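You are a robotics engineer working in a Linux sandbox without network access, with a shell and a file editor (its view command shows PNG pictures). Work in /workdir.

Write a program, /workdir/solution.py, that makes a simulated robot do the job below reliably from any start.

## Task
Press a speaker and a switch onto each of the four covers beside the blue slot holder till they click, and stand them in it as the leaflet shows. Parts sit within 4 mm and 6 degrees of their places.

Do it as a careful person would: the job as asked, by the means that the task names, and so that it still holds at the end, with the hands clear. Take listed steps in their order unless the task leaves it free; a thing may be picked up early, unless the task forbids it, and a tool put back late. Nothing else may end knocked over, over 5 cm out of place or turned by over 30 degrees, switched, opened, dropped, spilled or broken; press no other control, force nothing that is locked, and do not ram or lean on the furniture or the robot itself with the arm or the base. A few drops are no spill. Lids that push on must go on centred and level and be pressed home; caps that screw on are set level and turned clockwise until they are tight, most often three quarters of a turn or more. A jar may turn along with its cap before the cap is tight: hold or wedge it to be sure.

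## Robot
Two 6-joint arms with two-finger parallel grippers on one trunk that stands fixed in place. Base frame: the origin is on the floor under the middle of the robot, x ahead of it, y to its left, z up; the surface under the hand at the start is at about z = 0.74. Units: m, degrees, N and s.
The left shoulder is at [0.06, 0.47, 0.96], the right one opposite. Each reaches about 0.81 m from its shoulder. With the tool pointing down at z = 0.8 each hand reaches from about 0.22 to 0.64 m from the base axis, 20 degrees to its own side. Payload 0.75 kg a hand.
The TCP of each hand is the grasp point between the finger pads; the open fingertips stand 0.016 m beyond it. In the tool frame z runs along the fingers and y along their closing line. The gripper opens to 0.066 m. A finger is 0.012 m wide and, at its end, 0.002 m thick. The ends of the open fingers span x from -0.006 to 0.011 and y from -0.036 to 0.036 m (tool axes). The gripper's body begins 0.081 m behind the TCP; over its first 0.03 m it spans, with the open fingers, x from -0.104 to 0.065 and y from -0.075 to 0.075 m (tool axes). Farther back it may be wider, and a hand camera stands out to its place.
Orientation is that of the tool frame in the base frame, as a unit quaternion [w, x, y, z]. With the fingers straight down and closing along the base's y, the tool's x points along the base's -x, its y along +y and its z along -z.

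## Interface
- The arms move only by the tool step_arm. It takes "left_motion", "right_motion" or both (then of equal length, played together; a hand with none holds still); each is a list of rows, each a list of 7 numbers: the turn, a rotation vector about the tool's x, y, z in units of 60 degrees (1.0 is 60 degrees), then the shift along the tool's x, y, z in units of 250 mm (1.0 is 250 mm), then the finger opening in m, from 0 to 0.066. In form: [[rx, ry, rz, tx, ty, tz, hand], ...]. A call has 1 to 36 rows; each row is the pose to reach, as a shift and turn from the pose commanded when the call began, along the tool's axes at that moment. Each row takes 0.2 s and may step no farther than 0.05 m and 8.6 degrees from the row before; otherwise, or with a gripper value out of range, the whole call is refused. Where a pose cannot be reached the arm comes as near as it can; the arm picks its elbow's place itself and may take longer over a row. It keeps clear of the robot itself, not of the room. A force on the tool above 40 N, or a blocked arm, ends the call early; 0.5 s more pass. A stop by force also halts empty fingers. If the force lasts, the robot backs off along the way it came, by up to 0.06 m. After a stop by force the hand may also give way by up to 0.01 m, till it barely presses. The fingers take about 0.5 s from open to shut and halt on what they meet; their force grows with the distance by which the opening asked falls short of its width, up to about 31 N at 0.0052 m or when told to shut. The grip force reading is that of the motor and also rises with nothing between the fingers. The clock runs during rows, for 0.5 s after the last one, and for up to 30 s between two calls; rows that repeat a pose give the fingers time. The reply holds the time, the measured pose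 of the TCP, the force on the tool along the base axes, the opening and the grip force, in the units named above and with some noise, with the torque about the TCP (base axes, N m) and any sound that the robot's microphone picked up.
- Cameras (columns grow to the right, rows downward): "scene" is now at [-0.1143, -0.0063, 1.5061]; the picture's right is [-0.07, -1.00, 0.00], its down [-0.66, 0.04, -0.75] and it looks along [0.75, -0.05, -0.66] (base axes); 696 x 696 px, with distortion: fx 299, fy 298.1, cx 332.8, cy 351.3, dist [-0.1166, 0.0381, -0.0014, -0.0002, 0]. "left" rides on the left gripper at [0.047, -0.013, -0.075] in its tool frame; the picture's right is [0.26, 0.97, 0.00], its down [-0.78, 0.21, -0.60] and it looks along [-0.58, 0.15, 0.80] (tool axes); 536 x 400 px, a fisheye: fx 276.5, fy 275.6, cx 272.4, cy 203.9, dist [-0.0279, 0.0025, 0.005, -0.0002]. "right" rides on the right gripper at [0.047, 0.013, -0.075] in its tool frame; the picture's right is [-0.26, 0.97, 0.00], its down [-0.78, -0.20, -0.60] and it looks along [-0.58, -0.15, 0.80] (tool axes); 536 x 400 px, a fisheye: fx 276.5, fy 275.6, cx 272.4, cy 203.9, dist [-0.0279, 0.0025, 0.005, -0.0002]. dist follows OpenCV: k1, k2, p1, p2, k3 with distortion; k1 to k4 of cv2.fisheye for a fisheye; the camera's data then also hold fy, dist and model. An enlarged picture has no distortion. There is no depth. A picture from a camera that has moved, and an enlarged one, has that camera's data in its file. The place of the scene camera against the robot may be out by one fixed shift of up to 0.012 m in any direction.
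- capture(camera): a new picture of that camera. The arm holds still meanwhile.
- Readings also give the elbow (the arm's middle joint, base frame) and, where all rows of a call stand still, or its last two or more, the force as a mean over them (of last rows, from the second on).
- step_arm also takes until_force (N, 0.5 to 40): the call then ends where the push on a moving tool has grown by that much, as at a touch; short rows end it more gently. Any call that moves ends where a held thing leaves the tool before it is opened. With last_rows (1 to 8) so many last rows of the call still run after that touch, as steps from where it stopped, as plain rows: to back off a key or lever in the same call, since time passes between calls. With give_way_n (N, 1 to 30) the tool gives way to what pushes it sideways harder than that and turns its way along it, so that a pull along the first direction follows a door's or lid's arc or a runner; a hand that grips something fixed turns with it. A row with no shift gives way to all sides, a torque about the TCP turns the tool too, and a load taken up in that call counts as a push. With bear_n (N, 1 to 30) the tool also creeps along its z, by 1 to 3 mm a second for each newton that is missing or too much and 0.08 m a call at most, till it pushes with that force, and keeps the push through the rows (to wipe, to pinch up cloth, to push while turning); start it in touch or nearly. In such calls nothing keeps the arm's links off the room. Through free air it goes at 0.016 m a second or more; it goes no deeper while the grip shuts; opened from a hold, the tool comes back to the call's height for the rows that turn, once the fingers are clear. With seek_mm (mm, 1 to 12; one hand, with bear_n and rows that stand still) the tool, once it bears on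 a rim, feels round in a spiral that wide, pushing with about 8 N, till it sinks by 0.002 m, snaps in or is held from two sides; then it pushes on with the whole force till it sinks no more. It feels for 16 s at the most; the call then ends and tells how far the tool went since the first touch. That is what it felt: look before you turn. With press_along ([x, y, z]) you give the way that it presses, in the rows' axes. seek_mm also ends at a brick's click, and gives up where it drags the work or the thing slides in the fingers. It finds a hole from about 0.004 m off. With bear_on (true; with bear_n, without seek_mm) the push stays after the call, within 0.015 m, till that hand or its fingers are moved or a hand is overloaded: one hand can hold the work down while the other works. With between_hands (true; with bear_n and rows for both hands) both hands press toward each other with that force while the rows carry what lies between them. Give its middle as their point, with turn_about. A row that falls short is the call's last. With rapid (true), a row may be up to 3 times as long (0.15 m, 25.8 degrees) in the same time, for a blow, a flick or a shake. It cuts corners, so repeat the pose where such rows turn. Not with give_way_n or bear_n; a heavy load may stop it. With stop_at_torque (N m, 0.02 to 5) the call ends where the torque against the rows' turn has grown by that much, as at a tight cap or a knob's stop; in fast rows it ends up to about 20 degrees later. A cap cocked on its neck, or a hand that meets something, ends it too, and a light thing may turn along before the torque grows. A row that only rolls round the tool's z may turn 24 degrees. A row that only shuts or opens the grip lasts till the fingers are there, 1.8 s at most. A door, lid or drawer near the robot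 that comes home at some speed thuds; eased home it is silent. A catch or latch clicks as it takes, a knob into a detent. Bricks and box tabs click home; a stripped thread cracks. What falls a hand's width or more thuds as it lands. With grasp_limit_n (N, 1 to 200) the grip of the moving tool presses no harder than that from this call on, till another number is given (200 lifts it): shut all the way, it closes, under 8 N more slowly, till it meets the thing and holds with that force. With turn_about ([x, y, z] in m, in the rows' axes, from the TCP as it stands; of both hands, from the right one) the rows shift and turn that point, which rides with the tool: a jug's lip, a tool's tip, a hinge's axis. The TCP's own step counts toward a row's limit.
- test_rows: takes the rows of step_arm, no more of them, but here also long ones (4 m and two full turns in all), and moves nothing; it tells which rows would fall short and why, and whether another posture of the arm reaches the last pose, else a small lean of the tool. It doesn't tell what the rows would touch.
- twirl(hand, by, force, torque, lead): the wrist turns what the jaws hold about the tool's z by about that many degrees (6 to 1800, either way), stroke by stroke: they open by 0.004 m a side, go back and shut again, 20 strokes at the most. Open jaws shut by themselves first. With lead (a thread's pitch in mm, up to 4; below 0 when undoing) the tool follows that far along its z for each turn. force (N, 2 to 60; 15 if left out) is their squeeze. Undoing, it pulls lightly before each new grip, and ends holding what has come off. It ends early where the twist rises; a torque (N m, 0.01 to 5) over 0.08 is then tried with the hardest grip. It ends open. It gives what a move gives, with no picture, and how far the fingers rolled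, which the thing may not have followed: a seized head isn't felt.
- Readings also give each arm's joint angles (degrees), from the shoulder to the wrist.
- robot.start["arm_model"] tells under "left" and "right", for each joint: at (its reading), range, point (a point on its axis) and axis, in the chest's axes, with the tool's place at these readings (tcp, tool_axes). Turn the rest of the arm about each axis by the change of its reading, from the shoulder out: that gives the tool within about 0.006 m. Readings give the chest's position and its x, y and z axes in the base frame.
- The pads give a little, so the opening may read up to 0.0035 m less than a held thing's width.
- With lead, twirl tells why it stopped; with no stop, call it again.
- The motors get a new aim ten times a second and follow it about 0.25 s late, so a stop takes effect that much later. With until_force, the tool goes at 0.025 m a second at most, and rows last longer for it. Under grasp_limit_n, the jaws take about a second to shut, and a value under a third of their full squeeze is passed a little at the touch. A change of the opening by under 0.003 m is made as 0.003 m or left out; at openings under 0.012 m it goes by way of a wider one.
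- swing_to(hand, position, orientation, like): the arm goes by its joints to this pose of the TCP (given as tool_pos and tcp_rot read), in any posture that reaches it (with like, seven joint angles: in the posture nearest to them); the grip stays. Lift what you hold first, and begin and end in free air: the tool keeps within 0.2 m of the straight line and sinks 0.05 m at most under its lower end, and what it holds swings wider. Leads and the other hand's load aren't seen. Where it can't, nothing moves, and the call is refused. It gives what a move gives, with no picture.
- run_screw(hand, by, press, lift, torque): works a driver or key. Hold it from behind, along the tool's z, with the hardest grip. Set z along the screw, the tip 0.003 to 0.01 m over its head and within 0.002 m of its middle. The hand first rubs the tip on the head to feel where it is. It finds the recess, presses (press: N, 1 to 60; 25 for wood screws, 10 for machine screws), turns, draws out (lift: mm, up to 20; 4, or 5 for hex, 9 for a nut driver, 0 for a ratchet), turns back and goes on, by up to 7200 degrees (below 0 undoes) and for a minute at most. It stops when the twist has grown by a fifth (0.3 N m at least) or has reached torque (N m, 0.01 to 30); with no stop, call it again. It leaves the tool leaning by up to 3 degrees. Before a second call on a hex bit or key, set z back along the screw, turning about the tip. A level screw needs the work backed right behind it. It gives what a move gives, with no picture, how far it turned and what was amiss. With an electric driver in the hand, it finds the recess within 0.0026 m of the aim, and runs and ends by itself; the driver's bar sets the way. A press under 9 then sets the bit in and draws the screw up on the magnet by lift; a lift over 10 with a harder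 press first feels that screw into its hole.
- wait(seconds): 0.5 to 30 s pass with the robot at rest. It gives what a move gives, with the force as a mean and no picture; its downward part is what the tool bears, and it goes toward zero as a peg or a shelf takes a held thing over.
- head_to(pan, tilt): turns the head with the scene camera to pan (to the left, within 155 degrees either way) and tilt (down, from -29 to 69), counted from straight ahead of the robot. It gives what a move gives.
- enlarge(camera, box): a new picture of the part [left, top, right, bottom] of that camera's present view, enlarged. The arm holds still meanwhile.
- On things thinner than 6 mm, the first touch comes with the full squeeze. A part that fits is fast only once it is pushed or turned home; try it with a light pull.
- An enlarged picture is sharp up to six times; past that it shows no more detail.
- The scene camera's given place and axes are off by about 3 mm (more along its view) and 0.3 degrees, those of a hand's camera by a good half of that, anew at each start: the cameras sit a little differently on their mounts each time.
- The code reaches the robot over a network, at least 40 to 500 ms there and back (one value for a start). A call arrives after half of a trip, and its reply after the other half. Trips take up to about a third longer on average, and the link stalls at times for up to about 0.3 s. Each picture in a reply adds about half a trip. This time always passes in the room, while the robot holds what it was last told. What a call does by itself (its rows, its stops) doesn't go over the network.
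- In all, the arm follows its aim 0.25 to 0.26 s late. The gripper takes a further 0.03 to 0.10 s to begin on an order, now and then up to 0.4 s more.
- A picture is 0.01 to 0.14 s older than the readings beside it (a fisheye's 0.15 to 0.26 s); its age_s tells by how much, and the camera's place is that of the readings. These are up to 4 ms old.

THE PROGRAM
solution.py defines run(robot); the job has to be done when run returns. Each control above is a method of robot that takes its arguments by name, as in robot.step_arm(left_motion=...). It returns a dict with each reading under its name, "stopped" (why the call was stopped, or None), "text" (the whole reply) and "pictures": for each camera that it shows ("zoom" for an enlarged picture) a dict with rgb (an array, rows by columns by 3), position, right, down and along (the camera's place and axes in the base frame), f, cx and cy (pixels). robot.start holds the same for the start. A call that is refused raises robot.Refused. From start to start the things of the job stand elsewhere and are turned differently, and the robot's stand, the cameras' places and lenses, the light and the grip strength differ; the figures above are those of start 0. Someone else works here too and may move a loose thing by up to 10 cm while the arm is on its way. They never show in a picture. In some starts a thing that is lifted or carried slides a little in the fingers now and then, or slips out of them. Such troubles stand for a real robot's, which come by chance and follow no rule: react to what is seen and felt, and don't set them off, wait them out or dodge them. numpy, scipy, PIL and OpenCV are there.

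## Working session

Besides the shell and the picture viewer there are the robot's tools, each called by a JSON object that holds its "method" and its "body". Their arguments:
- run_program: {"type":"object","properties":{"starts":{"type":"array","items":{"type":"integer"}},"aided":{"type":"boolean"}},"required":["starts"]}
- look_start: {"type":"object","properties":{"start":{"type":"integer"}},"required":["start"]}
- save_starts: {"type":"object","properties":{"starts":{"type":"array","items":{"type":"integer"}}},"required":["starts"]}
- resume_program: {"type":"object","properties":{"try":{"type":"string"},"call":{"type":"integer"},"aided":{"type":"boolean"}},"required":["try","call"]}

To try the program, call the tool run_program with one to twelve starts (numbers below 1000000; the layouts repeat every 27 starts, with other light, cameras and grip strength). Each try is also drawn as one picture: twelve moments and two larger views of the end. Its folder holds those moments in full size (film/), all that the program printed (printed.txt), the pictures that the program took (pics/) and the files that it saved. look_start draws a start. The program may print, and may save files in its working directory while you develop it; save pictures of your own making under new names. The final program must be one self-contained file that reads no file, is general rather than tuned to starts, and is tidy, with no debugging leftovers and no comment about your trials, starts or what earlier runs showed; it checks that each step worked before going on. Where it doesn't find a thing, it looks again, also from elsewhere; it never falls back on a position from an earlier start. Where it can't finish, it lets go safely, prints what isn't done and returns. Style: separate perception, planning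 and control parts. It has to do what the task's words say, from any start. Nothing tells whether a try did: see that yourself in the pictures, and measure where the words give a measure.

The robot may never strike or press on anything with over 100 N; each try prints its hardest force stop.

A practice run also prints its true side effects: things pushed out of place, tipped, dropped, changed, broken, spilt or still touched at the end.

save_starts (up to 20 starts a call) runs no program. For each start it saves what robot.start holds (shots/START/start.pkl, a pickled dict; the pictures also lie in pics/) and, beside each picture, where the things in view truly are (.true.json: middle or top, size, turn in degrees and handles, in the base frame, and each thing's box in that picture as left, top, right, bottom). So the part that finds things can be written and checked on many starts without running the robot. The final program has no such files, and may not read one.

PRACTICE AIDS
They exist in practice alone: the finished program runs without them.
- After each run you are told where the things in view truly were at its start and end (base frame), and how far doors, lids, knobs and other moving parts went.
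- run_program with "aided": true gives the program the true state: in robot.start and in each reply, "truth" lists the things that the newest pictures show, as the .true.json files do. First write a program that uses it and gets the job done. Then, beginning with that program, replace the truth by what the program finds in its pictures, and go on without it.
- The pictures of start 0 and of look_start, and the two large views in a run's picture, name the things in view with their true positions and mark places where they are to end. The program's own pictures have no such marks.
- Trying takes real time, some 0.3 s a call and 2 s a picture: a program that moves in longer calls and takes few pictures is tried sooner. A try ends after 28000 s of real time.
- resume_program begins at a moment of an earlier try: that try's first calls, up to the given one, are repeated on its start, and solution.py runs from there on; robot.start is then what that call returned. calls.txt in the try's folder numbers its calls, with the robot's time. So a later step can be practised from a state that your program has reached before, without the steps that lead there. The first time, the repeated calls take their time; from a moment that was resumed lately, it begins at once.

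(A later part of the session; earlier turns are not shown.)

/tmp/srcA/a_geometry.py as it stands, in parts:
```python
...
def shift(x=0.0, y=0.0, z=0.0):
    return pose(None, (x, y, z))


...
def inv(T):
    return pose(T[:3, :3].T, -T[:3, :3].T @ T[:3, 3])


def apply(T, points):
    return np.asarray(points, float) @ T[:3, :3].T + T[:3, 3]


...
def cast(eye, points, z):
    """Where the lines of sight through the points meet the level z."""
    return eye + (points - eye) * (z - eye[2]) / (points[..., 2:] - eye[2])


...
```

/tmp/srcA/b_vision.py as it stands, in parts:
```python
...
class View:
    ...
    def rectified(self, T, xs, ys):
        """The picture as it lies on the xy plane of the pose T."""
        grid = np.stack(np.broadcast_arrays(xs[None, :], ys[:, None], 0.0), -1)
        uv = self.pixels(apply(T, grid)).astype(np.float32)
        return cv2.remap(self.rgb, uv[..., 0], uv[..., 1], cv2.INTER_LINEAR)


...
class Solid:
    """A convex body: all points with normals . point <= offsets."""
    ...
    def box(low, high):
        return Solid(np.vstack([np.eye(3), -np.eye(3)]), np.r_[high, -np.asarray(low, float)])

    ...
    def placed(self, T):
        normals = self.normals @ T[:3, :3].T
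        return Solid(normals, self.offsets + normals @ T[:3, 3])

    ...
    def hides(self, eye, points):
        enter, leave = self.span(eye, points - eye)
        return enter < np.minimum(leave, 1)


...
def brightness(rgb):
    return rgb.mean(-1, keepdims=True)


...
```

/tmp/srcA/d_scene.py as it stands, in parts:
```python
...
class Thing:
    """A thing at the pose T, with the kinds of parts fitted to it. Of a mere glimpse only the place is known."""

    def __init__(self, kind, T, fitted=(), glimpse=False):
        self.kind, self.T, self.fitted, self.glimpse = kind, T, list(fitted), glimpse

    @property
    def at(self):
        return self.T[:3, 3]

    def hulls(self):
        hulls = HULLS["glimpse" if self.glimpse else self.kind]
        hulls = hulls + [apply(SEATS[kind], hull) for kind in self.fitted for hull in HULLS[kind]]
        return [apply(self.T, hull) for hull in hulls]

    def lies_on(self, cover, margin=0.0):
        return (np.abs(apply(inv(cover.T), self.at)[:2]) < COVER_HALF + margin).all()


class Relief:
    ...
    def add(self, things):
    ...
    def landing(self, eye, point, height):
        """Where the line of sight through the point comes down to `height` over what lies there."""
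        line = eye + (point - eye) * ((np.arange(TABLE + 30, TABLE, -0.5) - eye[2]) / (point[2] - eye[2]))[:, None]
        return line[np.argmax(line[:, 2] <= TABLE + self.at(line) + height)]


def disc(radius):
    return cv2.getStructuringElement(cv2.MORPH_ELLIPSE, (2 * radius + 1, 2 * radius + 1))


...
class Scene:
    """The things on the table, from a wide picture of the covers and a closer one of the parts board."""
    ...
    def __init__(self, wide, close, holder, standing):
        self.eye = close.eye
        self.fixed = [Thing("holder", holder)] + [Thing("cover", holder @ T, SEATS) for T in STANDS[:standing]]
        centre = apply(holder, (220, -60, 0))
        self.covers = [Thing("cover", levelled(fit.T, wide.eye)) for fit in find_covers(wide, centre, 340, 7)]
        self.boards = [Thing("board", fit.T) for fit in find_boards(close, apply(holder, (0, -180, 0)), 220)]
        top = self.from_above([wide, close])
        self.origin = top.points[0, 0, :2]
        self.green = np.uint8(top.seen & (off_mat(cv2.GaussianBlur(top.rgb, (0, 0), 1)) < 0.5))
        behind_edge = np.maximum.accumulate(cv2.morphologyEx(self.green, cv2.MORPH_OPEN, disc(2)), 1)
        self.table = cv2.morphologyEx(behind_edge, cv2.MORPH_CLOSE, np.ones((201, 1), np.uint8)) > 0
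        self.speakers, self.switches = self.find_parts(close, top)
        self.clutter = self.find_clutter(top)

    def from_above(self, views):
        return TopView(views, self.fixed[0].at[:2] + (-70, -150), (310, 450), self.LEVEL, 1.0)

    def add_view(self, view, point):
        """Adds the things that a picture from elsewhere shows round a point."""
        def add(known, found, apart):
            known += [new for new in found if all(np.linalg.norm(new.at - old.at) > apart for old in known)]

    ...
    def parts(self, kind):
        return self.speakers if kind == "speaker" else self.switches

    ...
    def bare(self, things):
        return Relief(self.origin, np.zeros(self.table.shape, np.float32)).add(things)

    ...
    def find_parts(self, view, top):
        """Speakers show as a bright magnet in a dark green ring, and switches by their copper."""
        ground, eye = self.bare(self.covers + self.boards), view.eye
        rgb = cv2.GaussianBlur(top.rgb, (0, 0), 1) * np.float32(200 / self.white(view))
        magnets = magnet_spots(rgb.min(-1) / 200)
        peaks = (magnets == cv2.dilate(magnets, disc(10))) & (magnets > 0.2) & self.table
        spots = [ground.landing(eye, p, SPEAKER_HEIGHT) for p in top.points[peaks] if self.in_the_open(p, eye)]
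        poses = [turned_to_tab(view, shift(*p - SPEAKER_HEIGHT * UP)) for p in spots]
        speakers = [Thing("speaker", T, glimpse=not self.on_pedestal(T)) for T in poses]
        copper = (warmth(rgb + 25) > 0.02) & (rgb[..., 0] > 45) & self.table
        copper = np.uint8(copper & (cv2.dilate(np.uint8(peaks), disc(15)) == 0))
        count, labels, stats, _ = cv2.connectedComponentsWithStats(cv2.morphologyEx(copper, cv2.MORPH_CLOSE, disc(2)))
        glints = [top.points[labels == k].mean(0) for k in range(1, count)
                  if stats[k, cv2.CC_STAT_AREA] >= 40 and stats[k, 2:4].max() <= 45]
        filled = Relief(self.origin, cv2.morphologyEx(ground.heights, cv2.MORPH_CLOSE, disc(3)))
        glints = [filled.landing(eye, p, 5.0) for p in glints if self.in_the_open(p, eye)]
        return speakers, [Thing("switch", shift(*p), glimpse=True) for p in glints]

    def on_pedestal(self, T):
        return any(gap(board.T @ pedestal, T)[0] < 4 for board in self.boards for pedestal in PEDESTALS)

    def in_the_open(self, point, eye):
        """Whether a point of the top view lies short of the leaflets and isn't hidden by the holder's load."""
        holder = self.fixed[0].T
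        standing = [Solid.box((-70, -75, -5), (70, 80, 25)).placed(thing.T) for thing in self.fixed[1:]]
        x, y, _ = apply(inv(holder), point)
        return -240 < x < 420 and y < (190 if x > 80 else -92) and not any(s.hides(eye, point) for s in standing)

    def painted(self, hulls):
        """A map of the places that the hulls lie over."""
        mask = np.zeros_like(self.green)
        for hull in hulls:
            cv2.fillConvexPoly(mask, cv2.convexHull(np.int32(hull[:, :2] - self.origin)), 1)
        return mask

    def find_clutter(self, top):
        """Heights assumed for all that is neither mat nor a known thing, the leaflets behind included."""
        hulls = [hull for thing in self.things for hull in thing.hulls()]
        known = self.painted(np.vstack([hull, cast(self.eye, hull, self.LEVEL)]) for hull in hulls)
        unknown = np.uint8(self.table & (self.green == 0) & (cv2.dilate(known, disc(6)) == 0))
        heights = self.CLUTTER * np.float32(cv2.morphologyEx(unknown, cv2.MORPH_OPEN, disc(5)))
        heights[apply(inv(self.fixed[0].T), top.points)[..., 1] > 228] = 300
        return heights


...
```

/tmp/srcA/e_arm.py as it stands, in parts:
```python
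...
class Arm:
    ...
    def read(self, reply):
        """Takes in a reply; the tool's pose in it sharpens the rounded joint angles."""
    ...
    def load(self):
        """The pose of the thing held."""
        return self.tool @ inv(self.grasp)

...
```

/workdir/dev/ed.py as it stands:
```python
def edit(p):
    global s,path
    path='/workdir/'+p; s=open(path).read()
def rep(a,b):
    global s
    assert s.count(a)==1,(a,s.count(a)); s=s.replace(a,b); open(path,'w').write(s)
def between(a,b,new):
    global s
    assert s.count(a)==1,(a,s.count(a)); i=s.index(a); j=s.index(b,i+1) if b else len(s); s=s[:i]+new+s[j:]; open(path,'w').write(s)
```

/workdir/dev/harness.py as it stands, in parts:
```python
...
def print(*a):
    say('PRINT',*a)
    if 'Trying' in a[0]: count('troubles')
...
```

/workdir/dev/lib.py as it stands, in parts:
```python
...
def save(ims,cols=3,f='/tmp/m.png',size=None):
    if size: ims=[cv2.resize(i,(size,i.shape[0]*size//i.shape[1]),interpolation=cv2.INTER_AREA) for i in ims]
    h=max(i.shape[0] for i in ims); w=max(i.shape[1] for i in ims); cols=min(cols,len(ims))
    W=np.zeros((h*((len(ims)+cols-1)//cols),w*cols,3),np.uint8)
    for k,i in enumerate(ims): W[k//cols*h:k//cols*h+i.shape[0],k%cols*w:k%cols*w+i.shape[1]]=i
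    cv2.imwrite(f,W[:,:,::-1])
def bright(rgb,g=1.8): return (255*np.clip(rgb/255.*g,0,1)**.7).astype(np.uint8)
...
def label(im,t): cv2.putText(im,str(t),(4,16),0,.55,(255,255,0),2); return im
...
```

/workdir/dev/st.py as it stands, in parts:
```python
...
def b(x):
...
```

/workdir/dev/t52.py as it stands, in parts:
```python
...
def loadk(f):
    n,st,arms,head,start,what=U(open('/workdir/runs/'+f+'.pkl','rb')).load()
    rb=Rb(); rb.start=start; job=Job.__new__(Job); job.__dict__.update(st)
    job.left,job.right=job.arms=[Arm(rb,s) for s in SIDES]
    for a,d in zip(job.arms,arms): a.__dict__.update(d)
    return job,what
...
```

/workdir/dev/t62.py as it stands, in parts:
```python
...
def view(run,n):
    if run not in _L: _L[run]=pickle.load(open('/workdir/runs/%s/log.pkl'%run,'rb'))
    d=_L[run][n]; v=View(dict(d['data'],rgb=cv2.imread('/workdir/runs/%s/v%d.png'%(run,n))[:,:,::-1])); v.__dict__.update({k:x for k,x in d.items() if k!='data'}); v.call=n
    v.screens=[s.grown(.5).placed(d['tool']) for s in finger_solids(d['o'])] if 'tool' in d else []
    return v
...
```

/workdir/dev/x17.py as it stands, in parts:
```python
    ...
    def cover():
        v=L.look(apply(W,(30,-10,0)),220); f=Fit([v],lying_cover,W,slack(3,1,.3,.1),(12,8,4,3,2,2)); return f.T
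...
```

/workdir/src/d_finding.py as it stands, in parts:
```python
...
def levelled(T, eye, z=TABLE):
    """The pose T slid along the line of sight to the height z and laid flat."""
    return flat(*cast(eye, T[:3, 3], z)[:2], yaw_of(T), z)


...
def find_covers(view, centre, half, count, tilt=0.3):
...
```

View /tmp/m.png

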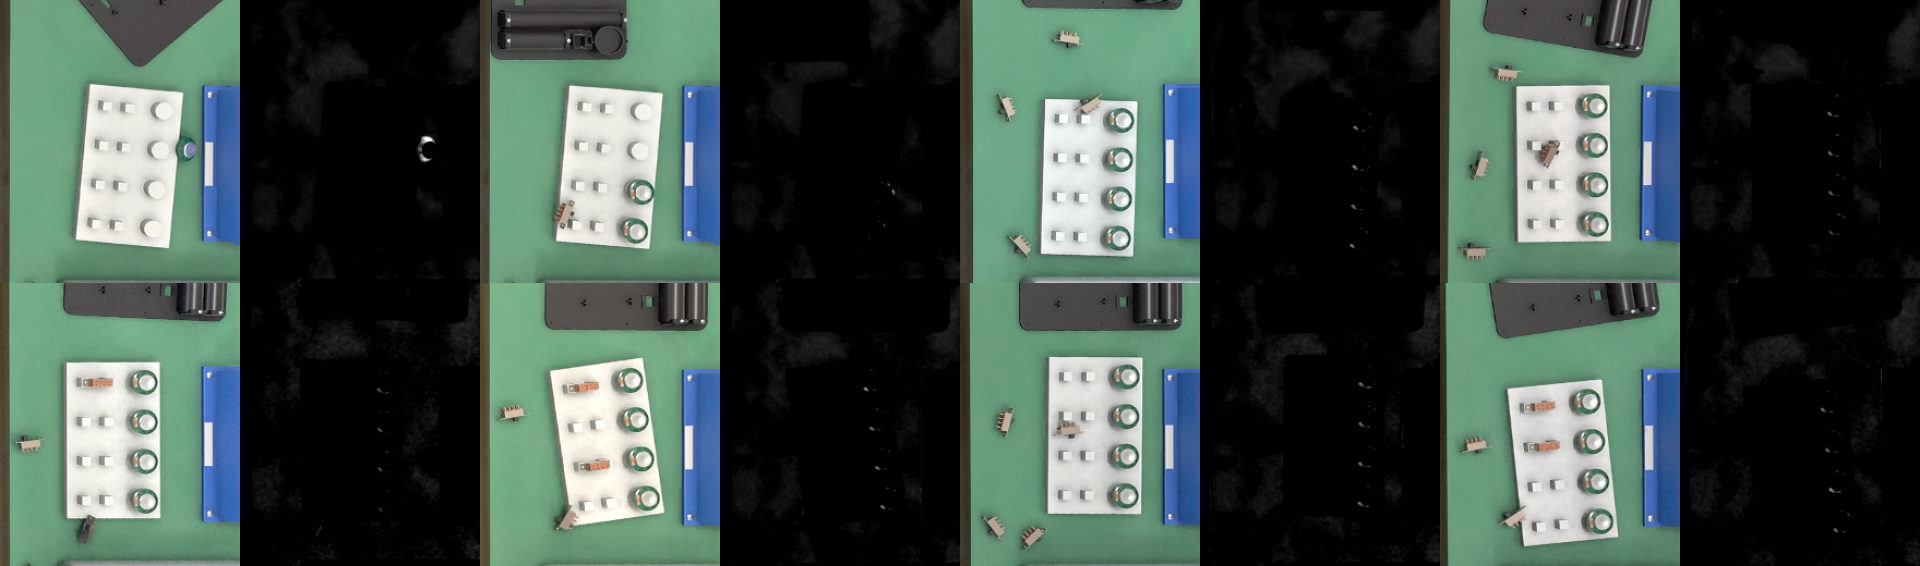

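```bash
cd /workdir && python3 - <<'E'
exec(open('/workdir/dev/ed.py').read())
edit('src/d_scene.py')
rep('''        self.covers = [Thing("cover", levelled(fit.T, wide.eye)) for fit in find_covers(wide, centre, 340, 7)]
''','''        self.covers = self.lying_covers(wide, centre, 340, 7)
''')
rep('''        self.speakers, self.switches = self.find_parts(close, top)
        self.clutter = self.find_clutter(top)
''','''        self.speakers, self.switches = self.find_parts(close, top)
        self.clutter, self.top = self.find_clutter(top), top

    def lying_covers(self, view, *where):
        covers = [Thing("cover", levelled(fit.T, view.eye)) for fit in find_covers(view, *where)]
        return [cover for cover in covers if self.in_the_open(cover.at, view.eye, 200)]
''')
between('''        def add(known, found, apart):''','''    @property
    def things''','''        def new(found, known, apart):
            return [thing for thing in found if all(np.linalg.norm(thing.at - old.at) > apart for old in known)]

        self.covers += new(self.lying_covers(view, point, 200, 4), self.covers, 60)
        top = self.from_above([view])
        for known, found in zip((self.speakers, self.switches), self.find_parts(view, top)):
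            known += new(found, self.speakers + self.switches, 15)
        self.clutter = self.find_clutter(top)

    def add_suspects(self, kind):
        """Takes the small dark spots that no known thing explains for glimpses of that kind of part."""
        light = np.log(cv2.GaussianBlur(brightness(self.top.rgb)[..., 0], (0, 0), 1) + 10)
        light = np.minimum(light, np.median(light[self.green > 0]))
        dark = (cv2.morphologyEx(light, cv2.MORPH_BLACKHAT, disc(14)) > 0.25) & self.table
        known = self.silhouettes([thing for thing in self.things if thing.kind != "board"], 3)
        ground = self.bare(self.boards)
        self.parts(kind).extend(Thing(kind, shift(*ground.landing(self.eye, p, 3.0)), glimpse=True)
                                for p in self.blobs(dark & ~known, 7, 30) if self.in_the_open(p, self.eye))

''')
between('''        copper = np.uint8(copper & (''','''        filled = Relief''','''        glints = self.blobs(copper & (cv2.dilate(np.uint8(peaks), disc(15)) == 0), 2, 40)
''')
rep('''    def on_pedestal(self, T):''','''    def blobs(self, mask, gaps, least):
        """The middles of the patches of a map that are no larger than a part and cover `least` square mm."""
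        count, _, stats, middles = cv2.connectedComponentsWithStats(
            cv2.morphologyEx(np.uint8(mask), cv2.MORPH_CLOSE, disc(gaps)))
        return [np.r_[self.origin + middles[k], self.LEVEL] for k in range(1, count)
                if stats[k, cv2.CC_STAT_AREA] >= least and stats[k, 2:4].max() <= 45]

    def on_pedestal(self, T):''')
between('''    def in_the_open(self''','''    def painted''','''    def in_the_open(self, point, eye, depth=140):
        """Whether a point lies before the holder or by its sides, short of the leaflets and not behind its load."""
        standing = [Solid.box((-70, -75, -5), (70, 80, 25)).placed(thing.T) for thing in self.fixed[1:]]
        x, y, _ = apply(inv(self.fixed[0].T), point)
        farthest = depth if x > 78 else -92 if x > -78 else -50
        return -240 < x < 420 + 2 * (depth - 140) and y < farthest and not any(s.hides(eye, point) for s in standing)

''')
between('''    def find_clutter(self''','''        heights = self.CLUTTER''','''    def silhouettes(self, things, margin):
        """A map of the places that the things lie over or hide from the head."""
        hulls = (np.vstack([hull, cast(self.eye, hull, self.LEVEL)]) for thing in things for hull in thing.hulls())
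        return cv2.dilate(self.painted(hulls), disc(margin)) > 0

    def find_clutter(self, top):
        """Heights assumed for all that is neither mat nor a known thing, the leaflets behind included."""
        unknown = np.uint8(self.table & (self.green == 0) & ~self.silhouettes(self.things, 6))
''')
E
cat > dev/t68.py <<'E'
exec(open('/workdir/dev/t62.py').read().split("if __name__=='__main__':\n    C=")[0])
ims=[]; tot=0
for d in sorted(glob.glob('runs/054_*')):
    run=d[5:]; log=open(d+'/log.txt').read(); L=re.findall(r'\[(\d+) \d+s\] SURVEY (\d)(.*)',log)[1:]
    for n,st,rest in L[int(sys.argv[1])::4]+([l for l in L if l[0]=='557'] if '33' in run else []):
        n=int(n); k=max(int(m) for m in re.findall(r'kept k(\d+) advance',log) if int(m)<n)
        job,_=loadk('%s/k%d'%(run,k)); sc=Scene(view(run,n-1),view(run,n),job.holder,int(st)); m=len(sc.speakers); sw=len(sc.switches); sc.add_suspects('speaker'); tot+=1
        old=(rest.count('cover<'),rest.split('speakers')[1].split('switches')[0].count('['),rest.split('switches')[1].count('['))
        print(run,n,old,(len(sc.covers),m,sw) if old!=(len(sc.covers),m,sw) else '',b([p.at for p in sc.speakers[m:]]),flush=True)
        for p in sc.speakers[m:]:
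            v=view(run,n); a=np.linspace(-30,30,150); ims.append(label(bright(v.rectified(shift(*p.at),a,a),1.2),'%s %d'%(run[9:],n)))
save(ims,12)
E
python3 dev/t68.py 0
```

```text
054_start20 41 (4, 4, 4)  ([ 456.  -344.3  743. ] [300.   28.7 743. ])
054_start20 254 (4, 3, 3) (3, 3, 3) ([299.7  32.1 743. ])
054_start20 408 (2, 1, 1) (1, 1, 1) ([456.5 174.6 743. ])
054_start21 41 (4, 4, 3)  ()
054_start21 235 (3, 3, 2)  ()
054_start21 387 (1, 1, 0)  ([352.  186.7 742.5])
054_start21 549 (1, 1, 1)  ()
054_start22 39 (4, 4, 4)  ()
054_start22 263 (2, 2, 2)  ()
054_start22 366 (1, 1, 1)  ()
054_start22 382 (1, 1, 1)  ()
054_start23 41 (4, 4, 4)  ([ 295.2 -348.4  743. ] [350.8  93.5 743. ] [384.8 164.  743. ] [415.8 163.7 743. ])
054_start23 158 (4, 4, 5) (4, 4, 4) ([ 296.3 -350.1  743. ] [350.8  95.2 743. ] [383.9 163.8 743. ])
054_start23 174 (4, 4, 5) (4, 4, 4) ([ 295.2 -348.4  743. ] [350.6  95.  743. ] [385.1 163.8 743. ] [414.1 164.  743. ])
054_start24 41 (4, 4, 4)  ()
054_start24 312 (4, 3, 3) (3, 3, 3) ()
054_start24 470 (3, 2, 1) (2, 2, 2) ()
054_start24 618 (3, 2, 1) (2, 2, 2) ()
054_start25 41 (4, 4, 4)  ([ 287.7 -296.9  743. ])
054_start25 260 (2, 2, 2)  ([337.1  66.6 743. ])
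054_start25 451 (1, 1, 1)  ()
054_start25 596 (1, 1, 1)  ([ 280.3 -145.1  743. ])
054_start26 41 (4, 4, 4)  ()
054_start26 257 (2, 2, 2)  ()
054_start26 467 (2, 1, 1) (1, 1, 1) ()
054_start31 41 (4, 4, 4)  ([301.   11.8 743. ] [300.4  82.7 743. ] [332.3 168.2 743. ])
054_start31 266 (3, 2, 2) (2, 2, 2) ([330.9 168.1 743. ])
054_start31 395 (1, 1, 1)  ([330.3 168.2 743. ] [453.7 179.7 743. ])
054_start32 41 (4, 4, 5) (4, 4, 4) ([338.7 163.4 742.5])
054_start32 265 (2, 2, 4) (2, 2, 2) ([335.5  86.7 742.5])
054_start32 380 (1, 1, 1)  ()
054_start33 39 (4, 4, 4)  ([297.3 113.1 743. ] [291.9 176.2 743. ])
054_start33 299 (3, 3, 3)  ([291.8 176.1 743. ])
054_start33 472 (1, 1, 1)  ()
054_start33 611 (1, 0, 1)  ([392.5 144.9 743. ])
054_start33 557 (1, 0, 1)  ([392.5 144.9 743. ])
054_start34 39 (4, 4, 4)  ()
054_start34 262 (3, 3, 3)  ()
054_start34 411 (1, 1, 2) (1, 1, 1) ()
054_start34 543 (1, 1, 1)  ()
054_start35 39 (4, 4, 4)  ([289.5 106.2 743. ] [290.1 173.  743. ])
054_start35 254 (3, 3, 3)  ([289.  103.5 743. ] [290.9 133.5 743. ] [293.8 202.  743. ])
054_start35 476 (2, 2, 2)  ()
054_start35 590 (1, 1, 1)  ()
```

View /tmp/m.png

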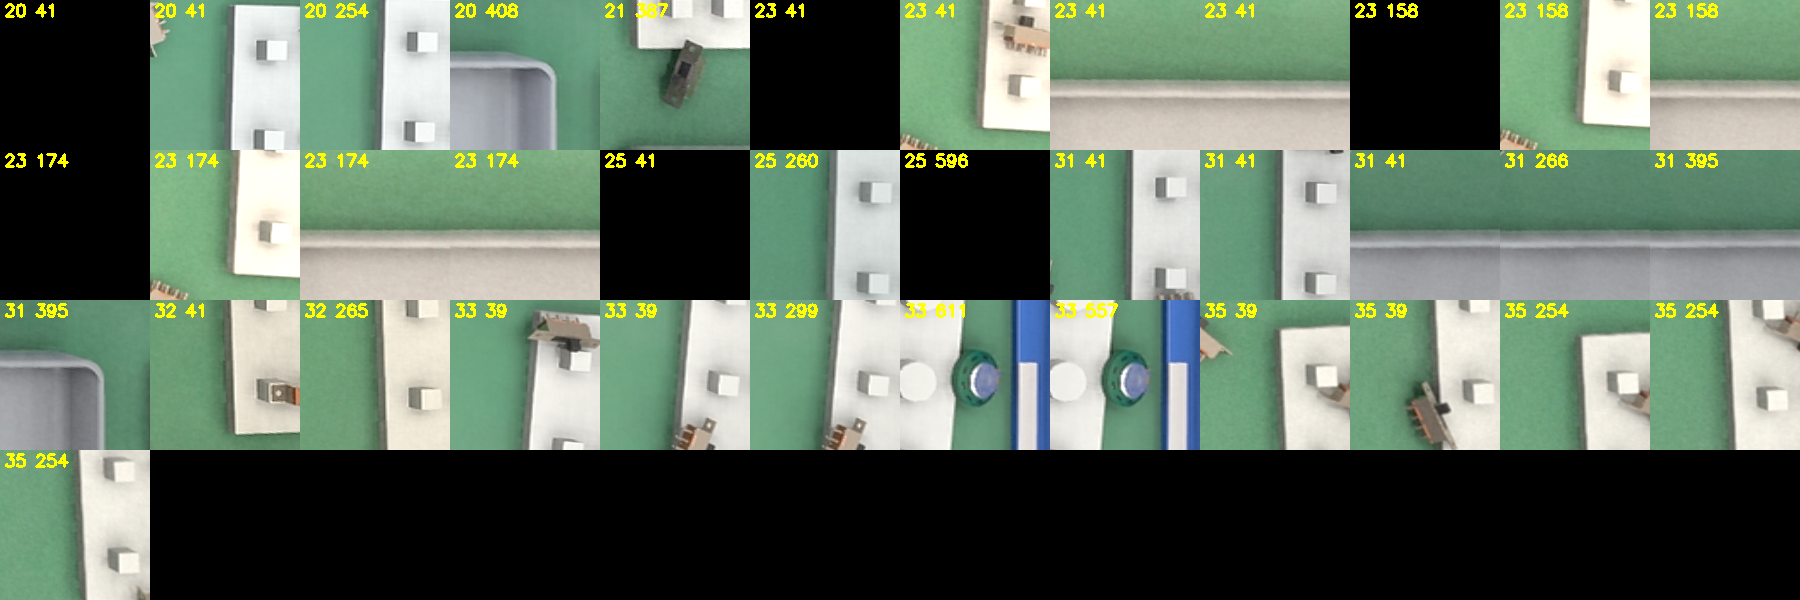

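```bash
cd /workdir; wc -l src/*; cat src/d_scene.py
```

```text
   219 src/a_geometry.py
   325 src/b_vision.py
   217 src/c_models.py
   290 src/d_finding.py
   256 src/d_scene.py
   285 src/e_arm.py
    69 src/f_calibration.py
   482 src/g_planning.py
   585 src/h_task.py
  2728 total
# ======================================================================================
# Perception, part 4: the table as a whole.
# ======================================================================================

class Thing:
    """A thing at the pose T, with the kinds of parts fitted to it. Of a mere glimpse only the place is known."""

    def __init__(self, kind, T, fitted=(), glimpse=False):
        self.kind, self.T, self.fitted, self.glimpse = kind, T, list(fitted), glimpse

    @property
    def at(self):
        return self.T[:3, 3]

    def hulls(self):
        hulls = HULLS["glimpse" if self.glimpse else self.kind]
        hulls = hulls + [apply(SEATS[kind], hull) for kind in self.fitted for hull in HULLS[kind]]
        return [apply(self.T, hull) for hull in hulls]

    def lies_on(self, cover, margin=0.0):
        return (np.abs(apply(inv(cover.T), self.at)[:2]) < COVER_HALF + margin).all()


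class Relief:
    """The height over the table of what lies on it, on a grid of 1 mm."""

    def __init__(self, origin, heights, beyond=100.0):
        self.origin, self.heights, self.beyond = origin, heights, beyond

    def cells(self, points):
        return np.int32(np.round(points[..., :2] - self.origin))

    def add(self, things):
        for hull in sorted((hull for thing in things for hull in thing.hulls()), key=lambda hull: hull[:, 2].max()):
            low, high = np.maximum(self.cells(hull.min(0)), 0), np.maximum(self.cells(hull.max(0)) + 1, 0)
            part = self.heights[low[1]:high[1], low[0]:high[0]]
            if part.size:
                mask = cv2.fillConvexPoly(np.zeros(part.shape, np.uint8), cv2.convexHull(self.cells(hull) - low), 1)
                np.maximum(part, mask * np.float32(hull[:, 2].max() - TABLE), out=part)
        return self

    def at(self, points):
        x, y = np.moveaxis(self.cells(points), -1, 0)
        rows, columns = self.heights.shape
        heights = self.heights[np.clip(y, 0, rows - 1), np.clip(x, 0, columns - 1)]
        return np.where((y < 0) | (y >= rows), np.maximum(heights, self.beyond), heights)

    def clearance(self, points):
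        return (points[..., 2] - TABLE - self.at(points)).min(-1)

    def widened(self, by):
        return Relief(self.origin, cv2.dilate(self.heights, disc(by)))

    def landing(self, eye, point, height):
        """Where the line of sight through the point comes down to `height` over what lies there."""
        line = eye + (point - eye) * ((np.arange(TABLE + 30, TABLE, -0.5) - eye[2]) / (point[2] - eye[2]))[:, None]
        return line[np.argmax(line[:, 2] <= TABLE + self.at(line) + height)]


def disc(radius):
    return cv2.getStructuringElement(cv2.MORPH_ELLIPSE, (2 * radius + 1, 2 * radius + 1))


def magnet_spots(whiteness):
    """How much whiter each spot of a top view is than all of a speaker's rim around it."""
    rim = [np.roll(whiteness, np.int32(np.round(p[1::-1])), (0, 1)) for p in circle((1.5, 0, 0), 9.3, 16)[0]]
    return cv2.GaussianBlur(whiteness, (0, 0), 3) - np.max(rim, 0)


class Scene:
    """The things on the table, from a wide picture of the covers and a closer one of the parts board."""
    CLUTTER, LEVEL = 25.0, TABLE + 8

    def __init__(self, wide, close, holder, standing):
        self.eye = close.eye
        self.fixed = [Thing("holder", holder)] + [Thing("cover", holder @ T, SEATS) for T in STANDS[:standing]]
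        centre = apply(holder, (220, -60, 0))
        self.covers = self.lying_covers(wide, centre, 340, 7)
        self.boards = [Thing("board", fit.T) for fit in find_boards(close, apply(holder, (0, -180, 0)), 220)]
        top = self.from_above([wide, close])
        self.origin = top.points[0, 0, :2]
        self.green = np.uint8(top.seen & (off_mat(cv2.GaussianBlur(top.rgb, (0, 0), 1)) < 0.5))
        behind_edge = np.maximum.accumulate(cv2.morphologyEx(self.green, cv2.MORPH_OPEN, disc(2)), 1)
        self.table = cv2.morphologyEx(behind_edge, cv2.MORPH_CLOSE, np.ones((201, 1), np.uint8)) > 0
        self.speakers, self.switches = self.find_parts(close, top)
        self.clutter, self.top = self.find_clutter(top), top

    def lying_covers(self, view, *where):
        covers = [Thing("cover", levelled(fit.T, view.eye)) for fit in find_covers(view, *where)]
        return [cover for cover in covers if self.in_the_open(cover.at, view.eye, 200)]

    def from_above(self, views):
        return TopView(views, self.fixed[0].at[:2] + (-70, -150), (310, 450), self.LEVEL, 1.0)

    def add_view(self, view, point):
        """Adds the things that a picture from elsewhere shows round a point."""
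        def new(found, known, apart):
            return [thing for thing in found if all(np.linalg.norm(thing.at - old.at) > apart for old in known)]

        self.covers += new(self.lying_covers(view, point, 200, 4), self.covers, 60)
        top = self.from_above([view])
        for known, found in zip((self.speakers, self.switches), self.find_parts(view, top)):
            known += new(found, self.speakers + self.switches, 15)
        self.clutter = self.find_clutter(top)

    def add_suspects(self, kind):
        """Takes the small dark spots that no known thing explains for glimpses of that kind of part."""
        light = np.log(cv2.GaussianBlur(brightness(self.top.rgb)[..., 0], (0, 0), 1) + 10)
        light = np.minimum(light, np.median(light[self.green > 0]))
        dark = (cv2.morphologyEx(light, cv2.MORPH_BLACKHAT, disc(14)) > 0.25) & self.table
        known = self.silhouettes([thing for thing in self.things if thing.kind != "board"], 3)
        ground = self.bare(self.boards)
        self.parts(kind).extend(Thing(kind, shift(*ground.landing(self.eye, p, 3.0)), glimpse=True)
                                for p in self.blobs(dark & ~known, 7, 30) if self.in_the_open(p, self.eye))

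    @property
    def things(self):
        return self.fixed + self.covers + self.boards + self.speakers + self.switches

    def parts(self, kind):
        return self.speakers if kind == "speaker" else self.switches

    def claim(self, earlier):
        """Lists the cover nearest to where one lay earlier; the parts fitted to that are not loose ones."""
        near = sorted((cover for cover in self.covers if np.linalg.norm((cover.at - earlier.at)[:2]) < 115),
                      key=lambda cover: np.linalg.norm(cover.at - earlier.at))[:1]
        for cover in near:
            cover.fitted = earlier.fitted
            for kind in cover.fitted:
                self.parts(kind)[:] = [part for part in self.parts(kind)
                                       if np.linalg.norm(apply(inv(cover.T @ SEATS[kind]), part.at)[:2]) > 14]
        return near

    def relief(self, *without):
        return Relief(self.origin, self.clutter.copy()).add([t for t in self.things if t not in without])

    def free_room(self, *without, overhang=0, level=0.0):
        """How far each place is from the nearest edge or thing higher than `level`, laid out like a relief."""
        free = (self.relief(*without).heights <= level) & (self.table | np.roll(self.table, -overhang, 1))
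        distances = cv2.distanceTransform(np.pad(np.uint8(free)[1:-1, 1:-1], 1), cv2.DIST_L2, 5)
        return Relief(self.origin, distances, 0.0)

    def bare(self, things):
        return Relief(self.origin, np.zeros(self.table.shape, np.float32)).add(things)

    def settle(self, part, views):
        """Sets the board right by close views of a part, and raises the part out of what it lies on."""
        for board in self.boards:
            fit = Fit(views, BOARD, board.T, slack(2, 1, 1.5), reaches(views[0], part.at, 4), 3.0)
            if fit.hits > 12 and fit.share > 0.3:
                board.T = flat(*fit.T[:2, 3], yaw_of(fit.T))
        ground = Relief(self.origin, cv2.erode(self.bare(self.covers + self.boards).heights, disc(3)))
        part.T = shift(z=np.clip(-ground.clearance(np.vstack(part.hulls())), 0, 4)) @ part.T

    def white(self, view):
        """The colour of white in a picture."""
        spots = [board.T @ shift(x, -10, BOARD_TOP) for board in self.boards for x in (-66, -36, 0, 36, 66)]
        whites = [np.percentile(patch(view, T, 8), 70, axis=0) for T in spots if view.shows(T[None, :3, 3])[0]]
        return np.median(whites, 0) if whites else np.percentile(view.rgb, 98, axis=(0, 1))

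    def find_parts(self, view, top):
        """Speakers show as a bright magnet in a dark green ring, and switches by their copper."""
        ground, eye = self.bare(self.covers + self.boards), view.eye
        rgb = cv2.GaussianBlur(top.rgb, (0, 0), 1) * np.float32(200 / self.white(view))
        magnets = magnet_spots(rgb.min(-1) / 200)
        peaks = (magnets == cv2.dilate(magnets, disc(10))) & (magnets > 0.2) & self.table
        spots = [ground.landing(eye, p, SPEAKER_HEIGHT) for p in top.points[peaks] if self.in_the_open(p, eye)]
        poses = [turned_to_tab(view, shift(*p - SPEAKER_HEIGHT * UP)) for p in spots]
        speakers = [Thing("speaker", T, glimpse=not self.on_pedestal(T)) for T in poses]
        copper = (warmth(rgb + 25) > 0.02) & (rgb[..., 0] > 45) & self.table
        glints = self.blobs(copper & (cv2.dilate(np.uint8(peaks), disc(15)) == 0), 2, 40)
        filled = Relief(self.origin, cv2.morphologyEx(ground.heights, cv2.MORPH_CLOSE, disc(3)))
        glints = [filled.landing(eye, p, 5.0) for p in glints if self.in_the_open(p, eye)]
        return speakers, [Thing("switch", shift(*p), glimpse=True) for p in glints]

    def blobs(self, mask, gaps, least):
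        """The middles of the patches of a map that are no larger than a part and cover `least` square mm."""
        count, _, stats, middles = cv2.connectedComponentsWithStats(
            cv2.morphologyEx(np.uint8(mask), cv2.MORPH_CLOSE, disc(gaps)))
        return [np.r_[self.origin + middles[k], self.LEVEL] for k in range(1, count)
                if stats[k, cv2.CC_STAT_AREA] >= least and stats[k, 2:4].max() <= 45]

    def on_pedestal(self, T):
        return any(gap(board.T @ pedestal, T)[0] < 4 for board in self.boards for pedestal in PEDESTALS)

    def in_the_open(self, point, eye, depth=140):
        """Whether a point lies before the holder or by its sides, short of the leaflets and not behind its load."""
        standing = [Solid.box((-70, -75, -5), (70, 80, 25)).placed(thing.T) for thing in self.fixed[1:]]
        x, y, _ = apply(inv(self.fixed[0].T), point)
        farthest = depth if x > 78 else -92 if x > -78 else -50
        return -240 < x < 420 + 2 * (depth - 140) and y < farthest and not any(s.hides(eye, point) for s in standing)

    def painted(self, hulls):
        """A map of the places that the hulls lie over."""
        mask = np.zeros_like(self.green)
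        for hull in hulls:
            cv2.fillConvexPoly(mask, cv2.convexHull(np.int32(hull[:, :2] - self.origin)), 1)
        return mask

    def silhouettes(self, things, margin):
        """A map of the places that the things lie over or hide from the head."""
        hulls = (np.vstack([hull, cast(self.eye, hull, self.LEVEL)]) for thing in things for hull in thing.hulls())
        return cv2.dilate(self.painted(hulls), disc(margin)) > 0

    def find_clutter(self, top):
        """Heights assumed for all that is neither mat nor a known thing, the leaflets behind included."""
        unknown = np.uint8(self.table & (self.green == 0) & ~self.silhouettes(self.things, 6))
        heights = self.CLUTTER * np.float32(cv2.morphologyEx(unknown, cv2.MORPH_OPEN, disc(5)))
        heights[apply(inv(self.fixed[0].T), top.points)[..., 1] > 228] = 300
        return heights


class Clues:
    """What one picture tells of a cover at any pose: a dark area with a border round it and four bright beads."""
    BORDER = rounded_outline(COVER_HALF, 9.0, 8.0)

    def __init__(self, scene, view, known):
        top, self.scene, self.eye = scene.from_above([view]), scene, view.eye
        taken = scene.painted(cast(view.eye, hull, scene.LEVEL) for cover in known for hull in cover.hulls())
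        dark, rgb = np.float32(top.darkness()), np.log(cv2.GaussianBlur(top.rgb, (0, 0), 0.7) + 10)
        area = np.minimum((2 * dark - 1) * (top.seen & scene.table), 1 - cv2.dilate(taken, disc(3)))
        spots = np.clip(2 * cv2.morphologyEx(rgb.min(-1), cv2.MORPH_TOPHAT, disc(4)) - 0.3, 0, 1)
        self.area, self.spots = cv2.GaussianBlur(area, (0, 0), 3), spots * top.seen * cv2.blur(dark, (11, 11))
        self.light = np.where(top.seen, rgb.max(-1), np.nan)

    def merit(self, poses, blur):
        def shown(layer, points):
            return Relief(self.scene.origin, layer, 0.0).at(cast(self.eye, apply_each(poses, points), self.scene.LEVEL))

        outward = blur * np.cross(self.BORDER[1], UP)
        rise = np.nan_to_num(shown(self.light, self.BORDER[0] + outward) - shown(self.light, self.BORDER[0] - outward))
        border = 0.6 * np.clip(rise / 0.5, 0, 1) + 0.4 * np.clip(np.abs(rise) / 0.12, 0, 1)
        spots = cv2.GaussianBlur(cv2.dilate(self.spots, disc(int(0.8 * blur))), (0, 0), blur / 2)
        turned = (unit(self.eye - poses[:, :3, 3]) * poses[:, :3, 2]).sum(1)
        area = np.abs(turned) * shown(self.area, COVER_FACE).mean(1)
        return border.mean(1) + 0.7 * (area + (turned > 0) * shown(spots, COVER_TERMINALS).mean(1))


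def find_fallen_cover(scene, cover, views, point):
    """Finds where a cover has come to lie round the point, at whatever slope."""
    clues = [Clues(scene, view, [c for c in scene.fixed[1:] + scene.covers if c is not cover]) for view in views]
    tilts = [(0, 0)] + [(by * x, by * y) for by in (25, 60) for x, y in ((1, 0), (-1, 0), (0, 1), (0, -1))]
    poses = np.array([flat(point[0] + x, point[1] + y, 0, TABLE + 45) @ turn(*tilted) @ turn(z=yaw) for tilted in tilts
                      for yaw in range(0, 360, 30) for x in range(-120, 121, 24) for y in range(-120, 121, 24)])
    chance = np.random.default_rng(0)
    for spread in (24, 20, 16, 12, 12, 9, 9, 7, 7, 5, 5, 4, 3, 3, 2):
        height = apply_each(poses, Clues.BORDER[0])[..., 2].min(1) - TABLE
        merit = np.mean([clue.merit(poses, max(1.5, spread / 1.5)) for clue in clues], 0)
        merit -= np.maximum(0, np.abs(height - 22) - 22) / 140
        best = np.array(unlike(poses[np.argsort(-merit)[:400]], 24, (max(spread, 5),) * 2))
        poses = np.vstack([best, best @ turn(z=180), scattered(best, spread, 58, chance)])
    for view in views:
        view.screens += [solid.placed(scene.fixed[0].T) for solid in HOLDER.solids[2:]]
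    return fit_fallen_cover(views, best[:4], cover.fitted, 1.5)
```

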